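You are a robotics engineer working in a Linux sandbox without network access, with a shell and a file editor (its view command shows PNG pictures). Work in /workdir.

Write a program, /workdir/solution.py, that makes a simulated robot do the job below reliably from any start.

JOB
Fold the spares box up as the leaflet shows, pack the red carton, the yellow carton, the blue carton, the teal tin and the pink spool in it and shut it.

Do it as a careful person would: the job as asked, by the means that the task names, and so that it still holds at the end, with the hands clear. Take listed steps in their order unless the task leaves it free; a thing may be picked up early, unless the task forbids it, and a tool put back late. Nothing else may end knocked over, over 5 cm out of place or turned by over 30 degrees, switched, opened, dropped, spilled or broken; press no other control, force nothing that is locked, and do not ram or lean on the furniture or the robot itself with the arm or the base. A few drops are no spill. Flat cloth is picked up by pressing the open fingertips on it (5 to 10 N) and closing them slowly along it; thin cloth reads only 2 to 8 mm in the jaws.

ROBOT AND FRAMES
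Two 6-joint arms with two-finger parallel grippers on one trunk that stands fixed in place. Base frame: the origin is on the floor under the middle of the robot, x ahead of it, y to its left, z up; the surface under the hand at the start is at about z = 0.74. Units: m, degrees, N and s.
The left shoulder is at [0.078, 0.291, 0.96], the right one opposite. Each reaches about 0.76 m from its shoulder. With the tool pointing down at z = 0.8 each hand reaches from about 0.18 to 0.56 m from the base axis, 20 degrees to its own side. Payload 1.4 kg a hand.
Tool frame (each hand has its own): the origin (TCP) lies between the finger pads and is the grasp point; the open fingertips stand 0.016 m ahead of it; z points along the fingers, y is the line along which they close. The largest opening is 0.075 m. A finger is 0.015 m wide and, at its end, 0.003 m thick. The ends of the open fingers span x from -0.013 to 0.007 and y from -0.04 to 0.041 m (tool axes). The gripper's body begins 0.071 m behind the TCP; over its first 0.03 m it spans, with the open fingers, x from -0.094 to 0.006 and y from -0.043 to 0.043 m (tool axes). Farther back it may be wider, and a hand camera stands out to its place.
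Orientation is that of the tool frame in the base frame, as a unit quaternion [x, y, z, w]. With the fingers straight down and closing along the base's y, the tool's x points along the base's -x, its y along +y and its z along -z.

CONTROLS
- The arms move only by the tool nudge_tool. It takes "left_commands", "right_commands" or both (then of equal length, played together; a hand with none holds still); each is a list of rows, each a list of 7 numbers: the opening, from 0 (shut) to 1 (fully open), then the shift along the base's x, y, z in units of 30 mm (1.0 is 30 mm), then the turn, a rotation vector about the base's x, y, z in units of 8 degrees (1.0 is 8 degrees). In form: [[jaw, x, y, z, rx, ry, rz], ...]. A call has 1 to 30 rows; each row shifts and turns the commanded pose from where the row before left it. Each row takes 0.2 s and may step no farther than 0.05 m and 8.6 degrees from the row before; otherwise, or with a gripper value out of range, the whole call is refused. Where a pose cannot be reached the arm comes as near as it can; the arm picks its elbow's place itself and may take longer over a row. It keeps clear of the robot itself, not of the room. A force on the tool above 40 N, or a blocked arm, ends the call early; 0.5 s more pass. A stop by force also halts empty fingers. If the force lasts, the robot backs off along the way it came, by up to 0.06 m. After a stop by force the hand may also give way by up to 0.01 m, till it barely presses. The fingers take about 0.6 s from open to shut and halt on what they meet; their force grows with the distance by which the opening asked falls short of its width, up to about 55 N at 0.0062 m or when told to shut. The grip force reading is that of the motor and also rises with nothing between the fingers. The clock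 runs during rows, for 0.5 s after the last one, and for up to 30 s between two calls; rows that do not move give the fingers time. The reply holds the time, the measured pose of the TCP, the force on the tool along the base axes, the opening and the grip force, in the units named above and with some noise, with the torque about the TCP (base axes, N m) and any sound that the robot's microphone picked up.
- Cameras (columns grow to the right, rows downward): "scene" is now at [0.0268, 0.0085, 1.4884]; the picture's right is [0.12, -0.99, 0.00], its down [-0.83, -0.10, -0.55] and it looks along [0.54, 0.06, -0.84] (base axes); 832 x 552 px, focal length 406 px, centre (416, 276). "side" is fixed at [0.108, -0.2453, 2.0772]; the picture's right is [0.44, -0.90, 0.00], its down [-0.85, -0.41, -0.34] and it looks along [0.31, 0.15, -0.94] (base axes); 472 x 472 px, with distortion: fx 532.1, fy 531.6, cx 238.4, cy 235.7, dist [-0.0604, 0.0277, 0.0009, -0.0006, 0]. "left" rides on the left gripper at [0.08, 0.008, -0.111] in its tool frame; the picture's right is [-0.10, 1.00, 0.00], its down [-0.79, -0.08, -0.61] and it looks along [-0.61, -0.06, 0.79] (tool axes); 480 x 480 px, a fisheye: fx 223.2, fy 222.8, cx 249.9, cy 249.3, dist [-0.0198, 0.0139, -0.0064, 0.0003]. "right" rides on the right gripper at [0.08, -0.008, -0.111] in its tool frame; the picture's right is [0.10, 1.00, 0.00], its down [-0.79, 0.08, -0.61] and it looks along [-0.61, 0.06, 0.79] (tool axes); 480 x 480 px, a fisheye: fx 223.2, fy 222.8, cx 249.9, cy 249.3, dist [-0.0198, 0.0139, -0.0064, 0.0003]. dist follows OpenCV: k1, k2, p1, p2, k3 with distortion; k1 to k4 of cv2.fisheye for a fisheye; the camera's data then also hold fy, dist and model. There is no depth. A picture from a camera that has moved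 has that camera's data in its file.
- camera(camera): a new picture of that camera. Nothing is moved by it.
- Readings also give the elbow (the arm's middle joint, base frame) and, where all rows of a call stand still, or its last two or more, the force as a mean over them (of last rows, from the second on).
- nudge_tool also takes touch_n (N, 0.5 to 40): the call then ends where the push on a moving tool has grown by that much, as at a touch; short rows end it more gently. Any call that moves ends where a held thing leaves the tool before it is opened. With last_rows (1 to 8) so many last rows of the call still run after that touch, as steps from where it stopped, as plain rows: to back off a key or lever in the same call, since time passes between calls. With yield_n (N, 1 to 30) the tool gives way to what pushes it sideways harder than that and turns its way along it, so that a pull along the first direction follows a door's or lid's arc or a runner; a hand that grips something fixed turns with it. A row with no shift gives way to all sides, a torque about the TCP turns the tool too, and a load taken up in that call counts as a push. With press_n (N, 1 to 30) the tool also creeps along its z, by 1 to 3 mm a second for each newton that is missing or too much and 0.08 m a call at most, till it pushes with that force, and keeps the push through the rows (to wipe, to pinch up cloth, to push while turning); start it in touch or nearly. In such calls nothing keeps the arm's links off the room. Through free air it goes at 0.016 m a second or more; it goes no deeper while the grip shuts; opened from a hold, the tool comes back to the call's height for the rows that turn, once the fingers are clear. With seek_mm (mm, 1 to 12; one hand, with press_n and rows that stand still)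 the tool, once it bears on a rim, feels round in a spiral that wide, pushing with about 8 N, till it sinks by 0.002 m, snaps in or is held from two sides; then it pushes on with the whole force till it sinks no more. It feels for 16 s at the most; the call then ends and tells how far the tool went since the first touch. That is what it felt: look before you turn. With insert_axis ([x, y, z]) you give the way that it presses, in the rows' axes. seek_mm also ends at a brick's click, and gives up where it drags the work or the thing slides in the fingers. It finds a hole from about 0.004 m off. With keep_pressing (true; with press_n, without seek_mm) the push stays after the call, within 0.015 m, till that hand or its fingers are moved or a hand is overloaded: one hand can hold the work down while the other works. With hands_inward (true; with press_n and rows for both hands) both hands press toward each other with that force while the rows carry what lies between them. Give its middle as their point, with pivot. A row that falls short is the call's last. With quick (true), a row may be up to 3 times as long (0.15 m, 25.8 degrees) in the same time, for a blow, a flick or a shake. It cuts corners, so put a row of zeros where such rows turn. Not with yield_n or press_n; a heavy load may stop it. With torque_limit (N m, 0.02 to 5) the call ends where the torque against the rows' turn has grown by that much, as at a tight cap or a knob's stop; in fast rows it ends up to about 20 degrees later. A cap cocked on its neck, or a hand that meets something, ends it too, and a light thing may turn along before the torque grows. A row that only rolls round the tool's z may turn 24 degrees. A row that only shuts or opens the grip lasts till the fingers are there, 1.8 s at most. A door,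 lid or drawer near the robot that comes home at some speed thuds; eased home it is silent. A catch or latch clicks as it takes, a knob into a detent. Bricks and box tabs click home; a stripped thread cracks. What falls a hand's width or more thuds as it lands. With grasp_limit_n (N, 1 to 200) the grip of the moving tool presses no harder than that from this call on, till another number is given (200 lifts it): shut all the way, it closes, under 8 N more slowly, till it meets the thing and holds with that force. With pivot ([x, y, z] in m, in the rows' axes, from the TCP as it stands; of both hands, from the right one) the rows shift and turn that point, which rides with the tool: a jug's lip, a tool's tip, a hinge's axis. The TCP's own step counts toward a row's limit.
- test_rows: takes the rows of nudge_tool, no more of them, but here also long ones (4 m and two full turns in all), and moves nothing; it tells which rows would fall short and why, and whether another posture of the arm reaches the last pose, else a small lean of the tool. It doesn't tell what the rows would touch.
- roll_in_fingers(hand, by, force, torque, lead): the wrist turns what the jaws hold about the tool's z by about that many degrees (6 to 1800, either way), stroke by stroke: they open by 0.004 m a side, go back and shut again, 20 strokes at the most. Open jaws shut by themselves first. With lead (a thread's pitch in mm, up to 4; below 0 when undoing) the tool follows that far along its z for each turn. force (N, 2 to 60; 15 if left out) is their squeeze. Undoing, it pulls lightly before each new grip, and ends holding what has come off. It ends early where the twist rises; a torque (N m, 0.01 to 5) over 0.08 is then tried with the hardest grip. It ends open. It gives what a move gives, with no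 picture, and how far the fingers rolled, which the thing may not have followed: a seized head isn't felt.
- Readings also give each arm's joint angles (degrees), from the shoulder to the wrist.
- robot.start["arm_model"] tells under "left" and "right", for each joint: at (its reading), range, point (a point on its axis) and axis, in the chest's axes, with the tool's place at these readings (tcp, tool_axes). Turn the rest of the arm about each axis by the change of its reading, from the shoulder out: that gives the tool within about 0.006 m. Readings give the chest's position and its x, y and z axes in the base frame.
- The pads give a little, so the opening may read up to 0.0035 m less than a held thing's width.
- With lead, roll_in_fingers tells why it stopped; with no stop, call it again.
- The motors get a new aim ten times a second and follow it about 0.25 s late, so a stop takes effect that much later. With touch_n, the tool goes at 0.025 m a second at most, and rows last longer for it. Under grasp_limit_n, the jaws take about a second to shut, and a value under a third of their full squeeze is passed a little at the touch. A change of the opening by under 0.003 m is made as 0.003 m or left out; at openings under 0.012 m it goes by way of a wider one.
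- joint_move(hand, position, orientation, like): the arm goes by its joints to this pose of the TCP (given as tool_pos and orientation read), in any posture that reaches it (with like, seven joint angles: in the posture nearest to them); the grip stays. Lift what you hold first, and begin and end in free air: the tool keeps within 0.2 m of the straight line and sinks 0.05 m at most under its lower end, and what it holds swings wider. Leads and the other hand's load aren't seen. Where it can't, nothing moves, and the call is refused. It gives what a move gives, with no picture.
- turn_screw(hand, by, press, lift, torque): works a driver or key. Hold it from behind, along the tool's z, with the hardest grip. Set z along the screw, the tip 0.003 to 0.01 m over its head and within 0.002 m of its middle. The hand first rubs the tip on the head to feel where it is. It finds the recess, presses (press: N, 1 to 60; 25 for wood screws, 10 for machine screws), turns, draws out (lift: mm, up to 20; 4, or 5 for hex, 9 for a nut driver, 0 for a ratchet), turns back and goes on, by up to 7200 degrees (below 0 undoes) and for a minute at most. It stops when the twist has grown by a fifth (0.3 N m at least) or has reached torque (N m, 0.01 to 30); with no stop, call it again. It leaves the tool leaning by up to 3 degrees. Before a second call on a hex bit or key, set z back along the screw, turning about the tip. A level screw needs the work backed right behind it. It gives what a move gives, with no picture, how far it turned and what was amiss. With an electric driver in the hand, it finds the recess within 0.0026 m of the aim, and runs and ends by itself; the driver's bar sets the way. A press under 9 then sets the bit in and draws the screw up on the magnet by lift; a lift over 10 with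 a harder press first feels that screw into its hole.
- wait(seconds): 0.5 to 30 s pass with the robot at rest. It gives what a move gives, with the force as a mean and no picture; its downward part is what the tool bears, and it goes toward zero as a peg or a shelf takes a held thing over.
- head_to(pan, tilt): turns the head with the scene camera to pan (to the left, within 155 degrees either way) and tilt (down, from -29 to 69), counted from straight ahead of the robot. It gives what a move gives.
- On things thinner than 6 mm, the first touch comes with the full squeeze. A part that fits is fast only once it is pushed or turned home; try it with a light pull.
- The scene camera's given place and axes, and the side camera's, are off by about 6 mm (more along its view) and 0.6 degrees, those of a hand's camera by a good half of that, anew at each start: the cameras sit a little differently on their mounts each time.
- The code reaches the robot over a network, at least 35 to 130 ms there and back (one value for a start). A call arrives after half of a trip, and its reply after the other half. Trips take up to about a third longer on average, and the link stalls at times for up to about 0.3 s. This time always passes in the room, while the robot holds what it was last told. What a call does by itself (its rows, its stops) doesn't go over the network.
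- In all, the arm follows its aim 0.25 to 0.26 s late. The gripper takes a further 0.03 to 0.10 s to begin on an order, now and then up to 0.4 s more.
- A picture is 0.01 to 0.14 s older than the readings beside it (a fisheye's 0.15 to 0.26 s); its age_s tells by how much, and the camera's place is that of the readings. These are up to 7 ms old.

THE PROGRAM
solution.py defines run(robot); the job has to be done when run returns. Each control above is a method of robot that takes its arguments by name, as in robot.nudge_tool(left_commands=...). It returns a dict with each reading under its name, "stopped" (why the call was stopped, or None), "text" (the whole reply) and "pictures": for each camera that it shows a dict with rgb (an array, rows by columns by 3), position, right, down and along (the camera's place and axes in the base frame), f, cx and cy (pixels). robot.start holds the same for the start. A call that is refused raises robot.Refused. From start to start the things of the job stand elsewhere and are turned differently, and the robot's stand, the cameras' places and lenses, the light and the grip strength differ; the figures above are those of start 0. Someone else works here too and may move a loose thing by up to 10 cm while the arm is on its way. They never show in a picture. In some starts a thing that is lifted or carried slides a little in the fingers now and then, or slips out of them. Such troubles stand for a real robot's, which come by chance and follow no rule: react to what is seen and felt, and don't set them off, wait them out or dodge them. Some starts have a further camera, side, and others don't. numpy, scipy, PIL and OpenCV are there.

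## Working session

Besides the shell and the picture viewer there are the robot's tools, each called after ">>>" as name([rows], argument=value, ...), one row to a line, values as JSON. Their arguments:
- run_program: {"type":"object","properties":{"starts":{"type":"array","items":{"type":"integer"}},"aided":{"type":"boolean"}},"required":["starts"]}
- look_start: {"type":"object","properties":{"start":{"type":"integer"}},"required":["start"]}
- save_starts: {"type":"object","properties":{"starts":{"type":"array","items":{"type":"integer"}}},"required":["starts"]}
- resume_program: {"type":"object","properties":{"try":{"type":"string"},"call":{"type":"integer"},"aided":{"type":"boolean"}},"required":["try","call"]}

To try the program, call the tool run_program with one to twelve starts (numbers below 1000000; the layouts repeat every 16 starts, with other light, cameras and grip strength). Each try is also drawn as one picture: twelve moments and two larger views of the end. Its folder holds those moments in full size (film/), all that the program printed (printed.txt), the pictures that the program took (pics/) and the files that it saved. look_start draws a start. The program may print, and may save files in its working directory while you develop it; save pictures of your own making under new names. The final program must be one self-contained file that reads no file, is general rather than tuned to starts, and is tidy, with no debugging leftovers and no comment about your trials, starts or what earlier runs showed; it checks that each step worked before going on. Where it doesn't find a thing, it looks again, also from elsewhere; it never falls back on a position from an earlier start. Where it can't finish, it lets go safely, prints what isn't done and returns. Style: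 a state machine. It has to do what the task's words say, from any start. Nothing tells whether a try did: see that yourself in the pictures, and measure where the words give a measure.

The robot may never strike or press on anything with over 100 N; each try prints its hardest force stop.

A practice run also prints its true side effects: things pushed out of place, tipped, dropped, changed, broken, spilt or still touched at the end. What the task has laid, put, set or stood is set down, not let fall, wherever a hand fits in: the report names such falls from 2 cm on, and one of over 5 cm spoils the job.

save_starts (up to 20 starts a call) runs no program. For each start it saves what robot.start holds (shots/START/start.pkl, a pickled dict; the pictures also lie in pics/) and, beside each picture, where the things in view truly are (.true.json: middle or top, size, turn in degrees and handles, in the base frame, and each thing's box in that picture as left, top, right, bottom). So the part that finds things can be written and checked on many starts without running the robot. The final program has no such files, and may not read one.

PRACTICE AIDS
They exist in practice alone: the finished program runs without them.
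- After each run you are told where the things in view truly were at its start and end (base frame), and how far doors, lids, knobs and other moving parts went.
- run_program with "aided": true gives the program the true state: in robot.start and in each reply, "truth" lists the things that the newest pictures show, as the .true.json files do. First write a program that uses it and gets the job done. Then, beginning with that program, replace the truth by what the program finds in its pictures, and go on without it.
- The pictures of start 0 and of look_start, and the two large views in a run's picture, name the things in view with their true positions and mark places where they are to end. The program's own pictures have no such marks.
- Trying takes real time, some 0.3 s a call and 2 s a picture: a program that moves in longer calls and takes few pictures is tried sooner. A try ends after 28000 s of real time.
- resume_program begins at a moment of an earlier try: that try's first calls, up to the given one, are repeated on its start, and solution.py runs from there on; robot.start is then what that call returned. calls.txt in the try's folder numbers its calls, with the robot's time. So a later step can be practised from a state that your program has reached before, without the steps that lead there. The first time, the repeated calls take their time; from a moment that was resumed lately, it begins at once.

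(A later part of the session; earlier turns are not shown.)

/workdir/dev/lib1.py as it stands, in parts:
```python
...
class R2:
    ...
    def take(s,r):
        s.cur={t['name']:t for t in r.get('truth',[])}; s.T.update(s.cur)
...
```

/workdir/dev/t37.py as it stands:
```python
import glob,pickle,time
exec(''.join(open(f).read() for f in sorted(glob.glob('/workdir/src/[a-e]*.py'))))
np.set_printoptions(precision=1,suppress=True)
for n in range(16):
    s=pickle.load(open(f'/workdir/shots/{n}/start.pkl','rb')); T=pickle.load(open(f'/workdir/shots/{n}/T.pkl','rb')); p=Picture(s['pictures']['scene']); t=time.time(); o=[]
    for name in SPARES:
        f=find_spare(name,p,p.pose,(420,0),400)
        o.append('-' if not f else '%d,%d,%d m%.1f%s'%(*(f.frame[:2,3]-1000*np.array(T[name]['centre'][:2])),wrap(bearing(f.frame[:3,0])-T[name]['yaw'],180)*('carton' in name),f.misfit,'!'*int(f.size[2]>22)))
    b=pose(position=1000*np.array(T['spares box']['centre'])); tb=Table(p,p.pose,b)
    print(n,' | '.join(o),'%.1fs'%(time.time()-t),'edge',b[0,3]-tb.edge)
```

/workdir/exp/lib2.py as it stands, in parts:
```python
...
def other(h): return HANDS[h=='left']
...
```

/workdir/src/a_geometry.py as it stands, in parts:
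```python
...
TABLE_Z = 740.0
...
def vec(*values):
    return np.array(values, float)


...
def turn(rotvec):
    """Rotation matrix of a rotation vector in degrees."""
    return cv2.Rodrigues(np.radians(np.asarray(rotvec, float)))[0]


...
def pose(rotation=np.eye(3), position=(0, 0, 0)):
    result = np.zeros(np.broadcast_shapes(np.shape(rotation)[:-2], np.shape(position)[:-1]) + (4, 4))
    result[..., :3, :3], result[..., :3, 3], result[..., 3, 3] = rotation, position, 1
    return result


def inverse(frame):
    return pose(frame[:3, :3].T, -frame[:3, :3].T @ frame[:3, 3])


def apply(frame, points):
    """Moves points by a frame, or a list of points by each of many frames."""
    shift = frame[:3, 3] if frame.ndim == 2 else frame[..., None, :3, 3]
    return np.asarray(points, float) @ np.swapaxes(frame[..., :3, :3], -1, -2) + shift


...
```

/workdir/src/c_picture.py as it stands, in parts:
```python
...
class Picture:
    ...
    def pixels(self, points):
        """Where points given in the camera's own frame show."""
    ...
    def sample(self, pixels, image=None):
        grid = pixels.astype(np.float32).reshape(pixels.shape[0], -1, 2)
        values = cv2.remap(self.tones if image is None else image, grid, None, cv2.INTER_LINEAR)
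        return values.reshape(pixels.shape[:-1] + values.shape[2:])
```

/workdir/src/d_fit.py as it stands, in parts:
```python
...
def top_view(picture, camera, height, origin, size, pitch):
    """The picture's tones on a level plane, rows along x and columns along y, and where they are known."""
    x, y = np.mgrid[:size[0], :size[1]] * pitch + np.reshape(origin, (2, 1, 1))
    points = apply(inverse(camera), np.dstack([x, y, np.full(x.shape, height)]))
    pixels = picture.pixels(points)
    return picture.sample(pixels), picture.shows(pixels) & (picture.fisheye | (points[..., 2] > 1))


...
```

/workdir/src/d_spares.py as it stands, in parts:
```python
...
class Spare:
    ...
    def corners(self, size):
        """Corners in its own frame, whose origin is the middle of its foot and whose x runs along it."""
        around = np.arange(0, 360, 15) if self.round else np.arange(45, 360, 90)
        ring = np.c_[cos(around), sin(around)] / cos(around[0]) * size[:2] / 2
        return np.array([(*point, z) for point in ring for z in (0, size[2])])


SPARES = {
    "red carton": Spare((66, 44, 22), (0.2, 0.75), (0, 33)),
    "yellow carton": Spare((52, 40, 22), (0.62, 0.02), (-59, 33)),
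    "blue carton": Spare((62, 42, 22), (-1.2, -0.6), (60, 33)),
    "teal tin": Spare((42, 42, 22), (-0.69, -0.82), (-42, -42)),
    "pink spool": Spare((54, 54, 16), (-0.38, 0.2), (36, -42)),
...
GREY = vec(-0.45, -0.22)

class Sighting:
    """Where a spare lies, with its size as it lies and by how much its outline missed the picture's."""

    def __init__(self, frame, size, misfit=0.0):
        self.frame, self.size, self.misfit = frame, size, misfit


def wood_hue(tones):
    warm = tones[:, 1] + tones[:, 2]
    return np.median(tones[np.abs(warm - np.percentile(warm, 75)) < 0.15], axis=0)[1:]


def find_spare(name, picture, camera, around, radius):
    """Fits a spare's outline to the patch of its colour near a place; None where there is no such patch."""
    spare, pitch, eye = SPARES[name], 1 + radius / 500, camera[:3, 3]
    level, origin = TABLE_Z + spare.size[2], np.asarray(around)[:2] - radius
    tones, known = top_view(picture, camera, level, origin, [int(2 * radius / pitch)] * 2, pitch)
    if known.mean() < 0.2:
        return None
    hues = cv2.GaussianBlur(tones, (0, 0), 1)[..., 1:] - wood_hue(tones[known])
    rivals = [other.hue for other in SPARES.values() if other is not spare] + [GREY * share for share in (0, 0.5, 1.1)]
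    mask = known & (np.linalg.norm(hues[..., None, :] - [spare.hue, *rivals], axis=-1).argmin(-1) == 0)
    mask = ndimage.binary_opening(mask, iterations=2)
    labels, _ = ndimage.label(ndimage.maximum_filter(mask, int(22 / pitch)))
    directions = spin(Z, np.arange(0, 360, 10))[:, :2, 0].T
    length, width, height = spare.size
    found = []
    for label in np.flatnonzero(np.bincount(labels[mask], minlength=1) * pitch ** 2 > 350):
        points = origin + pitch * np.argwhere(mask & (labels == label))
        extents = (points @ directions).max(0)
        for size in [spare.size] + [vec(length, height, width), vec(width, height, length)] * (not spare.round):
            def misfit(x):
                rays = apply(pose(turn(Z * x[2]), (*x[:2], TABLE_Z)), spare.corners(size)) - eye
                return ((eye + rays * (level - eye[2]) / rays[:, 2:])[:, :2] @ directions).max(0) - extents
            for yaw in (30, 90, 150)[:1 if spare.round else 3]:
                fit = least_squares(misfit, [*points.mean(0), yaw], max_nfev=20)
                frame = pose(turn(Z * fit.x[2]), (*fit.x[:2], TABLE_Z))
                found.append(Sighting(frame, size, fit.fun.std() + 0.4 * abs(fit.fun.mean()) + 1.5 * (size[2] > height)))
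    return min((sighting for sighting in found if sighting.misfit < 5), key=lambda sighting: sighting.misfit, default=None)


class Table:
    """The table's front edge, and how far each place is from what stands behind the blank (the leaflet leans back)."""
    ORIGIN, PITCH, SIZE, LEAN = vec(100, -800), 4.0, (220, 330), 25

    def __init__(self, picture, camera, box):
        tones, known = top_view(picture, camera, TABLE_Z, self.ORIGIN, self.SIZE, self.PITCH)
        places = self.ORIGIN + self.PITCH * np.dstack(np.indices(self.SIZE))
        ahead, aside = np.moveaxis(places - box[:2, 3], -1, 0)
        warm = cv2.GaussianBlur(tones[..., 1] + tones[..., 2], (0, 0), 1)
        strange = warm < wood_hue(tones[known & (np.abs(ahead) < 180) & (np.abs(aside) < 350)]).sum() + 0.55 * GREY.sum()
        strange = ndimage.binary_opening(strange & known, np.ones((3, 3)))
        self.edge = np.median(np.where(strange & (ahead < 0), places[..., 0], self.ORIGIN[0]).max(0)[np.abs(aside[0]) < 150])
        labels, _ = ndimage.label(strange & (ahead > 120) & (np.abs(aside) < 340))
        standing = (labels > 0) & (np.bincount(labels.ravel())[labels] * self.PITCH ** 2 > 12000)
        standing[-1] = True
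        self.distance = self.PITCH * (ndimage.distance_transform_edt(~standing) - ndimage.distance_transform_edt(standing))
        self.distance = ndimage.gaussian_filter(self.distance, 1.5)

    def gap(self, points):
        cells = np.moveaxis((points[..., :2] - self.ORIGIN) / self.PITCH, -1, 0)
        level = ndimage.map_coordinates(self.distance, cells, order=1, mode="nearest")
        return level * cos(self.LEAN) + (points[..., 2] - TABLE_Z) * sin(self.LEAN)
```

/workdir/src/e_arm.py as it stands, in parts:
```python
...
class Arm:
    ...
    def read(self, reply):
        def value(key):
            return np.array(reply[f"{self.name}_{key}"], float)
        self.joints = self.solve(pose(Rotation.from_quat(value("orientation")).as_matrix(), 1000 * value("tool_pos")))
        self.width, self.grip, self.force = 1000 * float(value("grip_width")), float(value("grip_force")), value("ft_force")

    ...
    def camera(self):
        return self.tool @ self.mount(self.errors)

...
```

```bash
cd /workdir && python3 - <<'E'
s=open('src/d_spares.py').read()
s=s.replace("tones[np.abs(warm - np.percentile(warm, 75)) < 0.15]","tones[warm > np.percentile(warm, 88) - 0.25]")
s=s.replace("ndimage.binary_opening(mask, iterations=2)","ndimage.binary_opening(mask, np.ones((2, 2)))")
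open('src/d_spares.py','w').write(s)
s=open('dev/t37.py').read().replace("for n in range(16):","M=[]\n_l=ndimage.maximum_filter\ndef mf(m,k): M.append(m); return _l(m,k)\nndimage.maximum_filter=mf\nims=[]\nfor n in range(16):")
s+='''    x,y=np.mgrid[:444,:444]*1.8+np.reshape((20,-400),(2,1,1)); im=p.sample(p.pixels(apply(inverse(p.pose),np.dstack([x,y,0*x+762]))),p.rgb)[...,::-1].copy()
    for m,c in zip(M[-5:],((0,0,255),(0,255,255),(255,0,0),(0,255,0),(255,0,255))): im[m]=c
    ims.append(im[90:370,190:400][::-1,::-1])
cv2.imwrite('/tmp/a.png',np.vstack([np.hstack(ims[:8]),np.hstack(ims[8:])]))
'''
open('dev/t37.py','w').write(s)
E
python3 dev/t37.py | sed -n '3,4p;8p;10,16p'
```

```text
2 -7,-2,0 m1.6 | - | - | -7,-2,0 m2.9 | -8,0,0 m2.6 0.6s edge 3.0
3 -6,0,0 m1.2 | -8,0,0 m1.5 | -8,0,4 m4.1 | -5,0,0 m1.8 | -6,0,0 m1.3 0.6s edge 218.0
7 0,-7,0 m1.2 | 2,-5,0 m1.0 | - | 1,-5,0 m2.1 | 1,-6,0 m1.6 0.6s edge 146.0
9 -4,-3,0 m1.6 | -6,-4,1 m2.4 | -5,-5,2 m3.6 | -2,-3,0 m2.2 | -3,-5,0 m1.3 0.6s edge 268.0
10 3,8,0 m1.2 | - | - | 5,11,0 m2.4 | 6,10,0 m1.2 0.6s edge 201.0
11 5,3,0 m1.2 | - | 5,5,3 m3.5 | 6,4,0 m2.0 | 6,4,0 m1.4 0.6s edge 247.0
12 - | - | - | 6,2,0 m2.6 | 6,1,0 m1.3 0.7s edge 267.0
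13 -4,3,0 m1.4 | -3,3,0 m0.9 | - | -3,4,0 m2.2 | -3,4,0 m1.4 0.6s edge 228.0
14 - | - | - | -8,-5,0 m2.5 | -10,-6,0 m1.9 0.6s edge 172.0
15 1,-4,0 m1.8 | - | - | 2,-5,0 m2.6 | 0,-5,0 m1.7 0.6s edge 221.0
```

View /tmp/a.png

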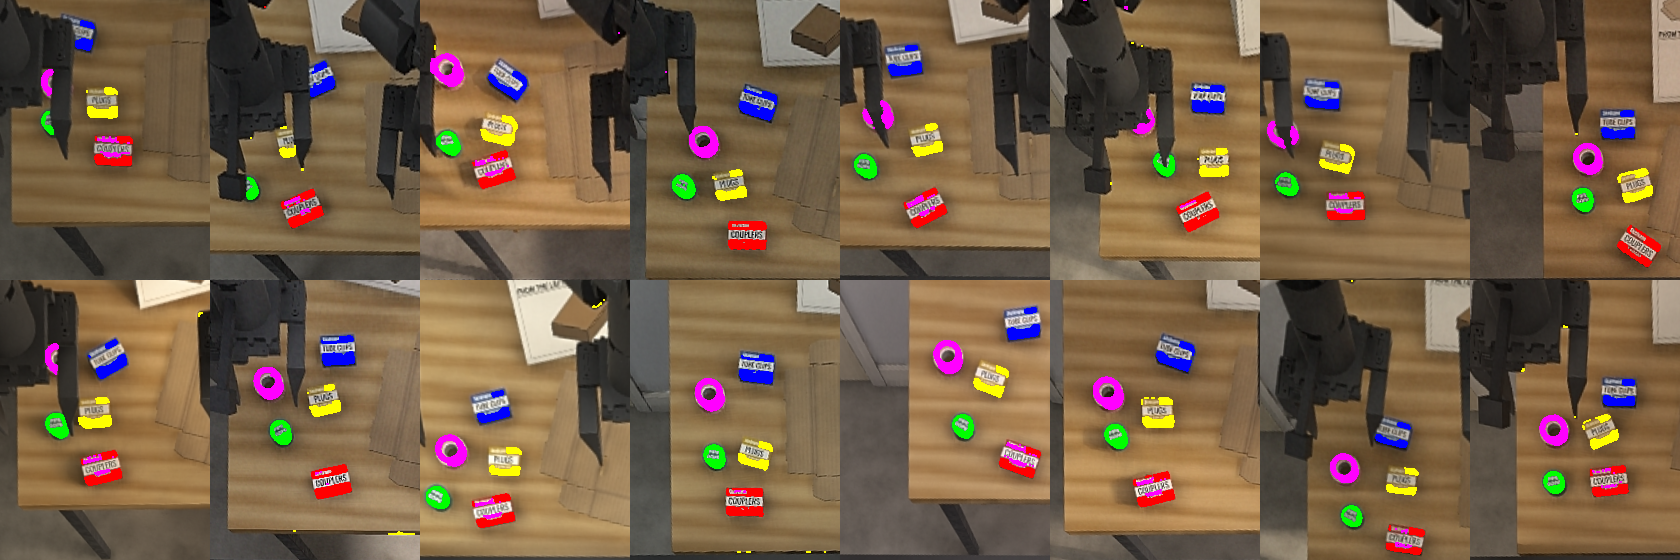

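```bash
cd /workdir && python3 - <<'E'
s=open('src/d_spares.py').read()
i=s.index('class Sighting'); k=s.index('class Table')
s=s[:i]+'''class Sighting:
    """Where a spare lies, its size as it lies, and how well it matched the picture (0 to 1)."""

    def __init__(self, frame, size, match=1.0):
        self.frame, self.size, self.match = frame, size, match


def wood_hue(tones):
    warm = tones[:, 1] + tones[:, 2]
    return np.median(tones[warm > np.percentile(warm, 88) - 0.25], axis=0)[1:]


def find_spare(name, picture, camera, around, radius):
    """Matches a spare's outline and label to the largest patch of its colour near a place; None if nothing matches."""
    spare, eye = SPARES[name], camera[:3, 3]
    length, width, height = spare.size
    level = TABLE_Z + height
    tones, known = top_view(picture, camera, level, np.asarray(around)[:2] - radius, [radius] * 2, 2)
    if known.mean() < 0.2:
        return None
    hues = wood_hue(tones[known]) + [spare.hue, 0 * GREY, GREY, *(other.hue for other in SPARES.values())]

    def kinds(view):
        return np.linalg.norm(view[..., None, 1:] - hues, axis=-1).argmin(-1)
    density = ndimage.gaussian_filter(1.0 * known * (kinds(tones) == 0), 9, mode="constant")
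    centre = np.asarray(around)[:2] - radius + 2 * np.array(np.unravel_index(density.argmax(), density.shape))
    kind = kinds(top_view(picture, camera, level, centre - 100, (201, 201), 1)[0])
    body, label = (np.float32(np.take(worth, kind, mode="clip")) for worth in ((1, -0.4, 0, 0), (0.3, -0.3, 0.8, 0.4)))

    def stencil(size, yaw, corners):
        rays = apply(pose(turn(Z * yaw), (*centre, TABLE_Z)), spare.corners(size)[corners]) - eye
        outline = (eye + rays * (level - eye[2]) / np.minimum(rays[:, 2:], -1))[:, :2] - centre + 75
        return cv2.fillConvexPoly(np.zeros((151, 151), np.float32), cv2.convexHull(np.int32(16 * outline[:, ::-1])), 1, shift=4)
    found = []
    for size in [spare.size] + [vec(length, height, width), vec(width, height, length)] * (not spare.round):
        for yaw in [0] if spare.round else range(0, 180, 3):
            whole, lying = stencil(size, yaw, slice(None)), size[2] == height
            band = stencil(size * (1, 0.4, 1), yaw, slice(1, None, 2)) * np.float32(lying and not spare.round)
            score = cv2.matchTemplate(body, whole - band, cv2.TM_CCORR) + cv2.matchTemplate(label, band, cv2.TM_CCORR)
            shift = np.array(np.unravel_index(cv2.GaussianBlur(score, (0, 0), 1.5).argmax(), score.shape)) - 25
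            frame = pose(turn(Z * yaw), (*(centre + shift), TABLE_Z))
            found.append((score.max() * (1 if lying else 0.85), Sighting(frame, size, score.max() / whole.sum())))
    best = max(found, key=lambda pair: pair[0])[1]
    return best if best.match > 0.2 else None


'''+s[k:]
open('src/d_spares.py','w').write(s)
s=open('dev/t37.py').read(); s=s[:s.index('    x,y=np.mgrid[:444')].replace('f.misfit','f.match'); open('dev/t37.py','w').write(s)
E
python3 dev/t37.py | cut -c1-110
```

```text
0 -2,7,0 m0.6 | -1,7,1 m0.5 | 0,8,0 m0.5 | 1,6,0 m0.2 | 1,9,0 m0.3 2.3s edge 2.0
1 -7,-6,0 m0.7 | -9,-9,-4 m0.3 | -12,-6,-4 m0.6 | -5,-5,0 m0.3 | - 2.4s edge 4.0
2 -8,-2,0 m0.6 | -10,-4,2 m0.5 | -9,-2,-4 m0.6 | -7,-2,0 m0.6 | -9,-1,0 m0.7 2.3s edge 3.0
3 -7,0,0 m0.7 | -8,0,-1 m0.6 | -9,0,0 m0.7 | -6,0,0 m0.7 | -6,0,0 m0.6 2.4s edge 218.0
4 3,-1,0 m0.6 | 3,-2,1 m0.5 | 3,-4,-2 m0.6 | 5,-1,0 m0.5 | 5,-2,0 m0.4 2.3s edge 4.0
5 -19,-10,0 m0.7 | -21,-10,1 m0.5 | -24,-13,-1 m0.6 | -18,-12,0 m0.5 | -20,-15,0 m0.3 2.4s edge 276.0
6 -8,5,2 m0.6 | -8,4,1 m0.5 | -7,6,-3 m0.6 | -6,6,0 m0.5 | -7,7,0 m0.4 2.4s edge 2.0
7 -1,-7,1 m0.6 | 1,-7,2 m0.6 | 1,-6,0 m0.6 | 2,-6,0 m0.6 | 1,-6,0 m0.6 2.3s edge 146.0
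8 -8,-3,-1 m0.7 | -8,-3,2 m0.6 | -7,-3,-2 m0.6 | -6,-3,0 m0.6 | -4,-1,0 m0.3 2.1s edge 238.0
9 -5,-4,-1 m0.7 | -7,-4,2 m0.5 | -6,-5,-1 m0.7 | -3,-3,0 m0.6 | -4,-5,0 m0.6 2.3s edge 268.0
10 2,9,0 m0.6 | 4,8,5 m0.4 | 8,8,-5 m0.6 | 5,12,0 m0.5 | 7,11,0 m0.7 2.3s edge 201.0
11 5,4,1 m0.6 | 5,4,0 m0.5 | 5,5,1 m0.7 | 7,4,0 m0.6 | 7,5,0 m0.6 2.3s edge 247.0
12 2,3,-2 m0.6 | 4,2,2 m0.5 | 5,2,-3 m0.6 | 6,2,0 m0.5 | 7,2,0 m0.6 2.2s edge 267.0
13 -6,3,2 m0.7 | -5,3,-1 m0.5 | -4,5,1 m0.7 | -4,4,0 m0.6 | -4,4,0 m0.7 2.1s edge 228.0
14 -10,-4,0 m0.5 | -12,-5,-2 m0.4 | -12,-4,-3 m0.5 | -9,-5,0 m0.5 | -11,-6,0 m0.6 2.2s edge 172.0
15 0,-5,0 m0.6 | 1,-5,-1 m0.5 | -1,-4,-1 m0.6 | 3,-5,0 m0.5 | 1,-5,0 m0.5 2.3s edge 221.0
```

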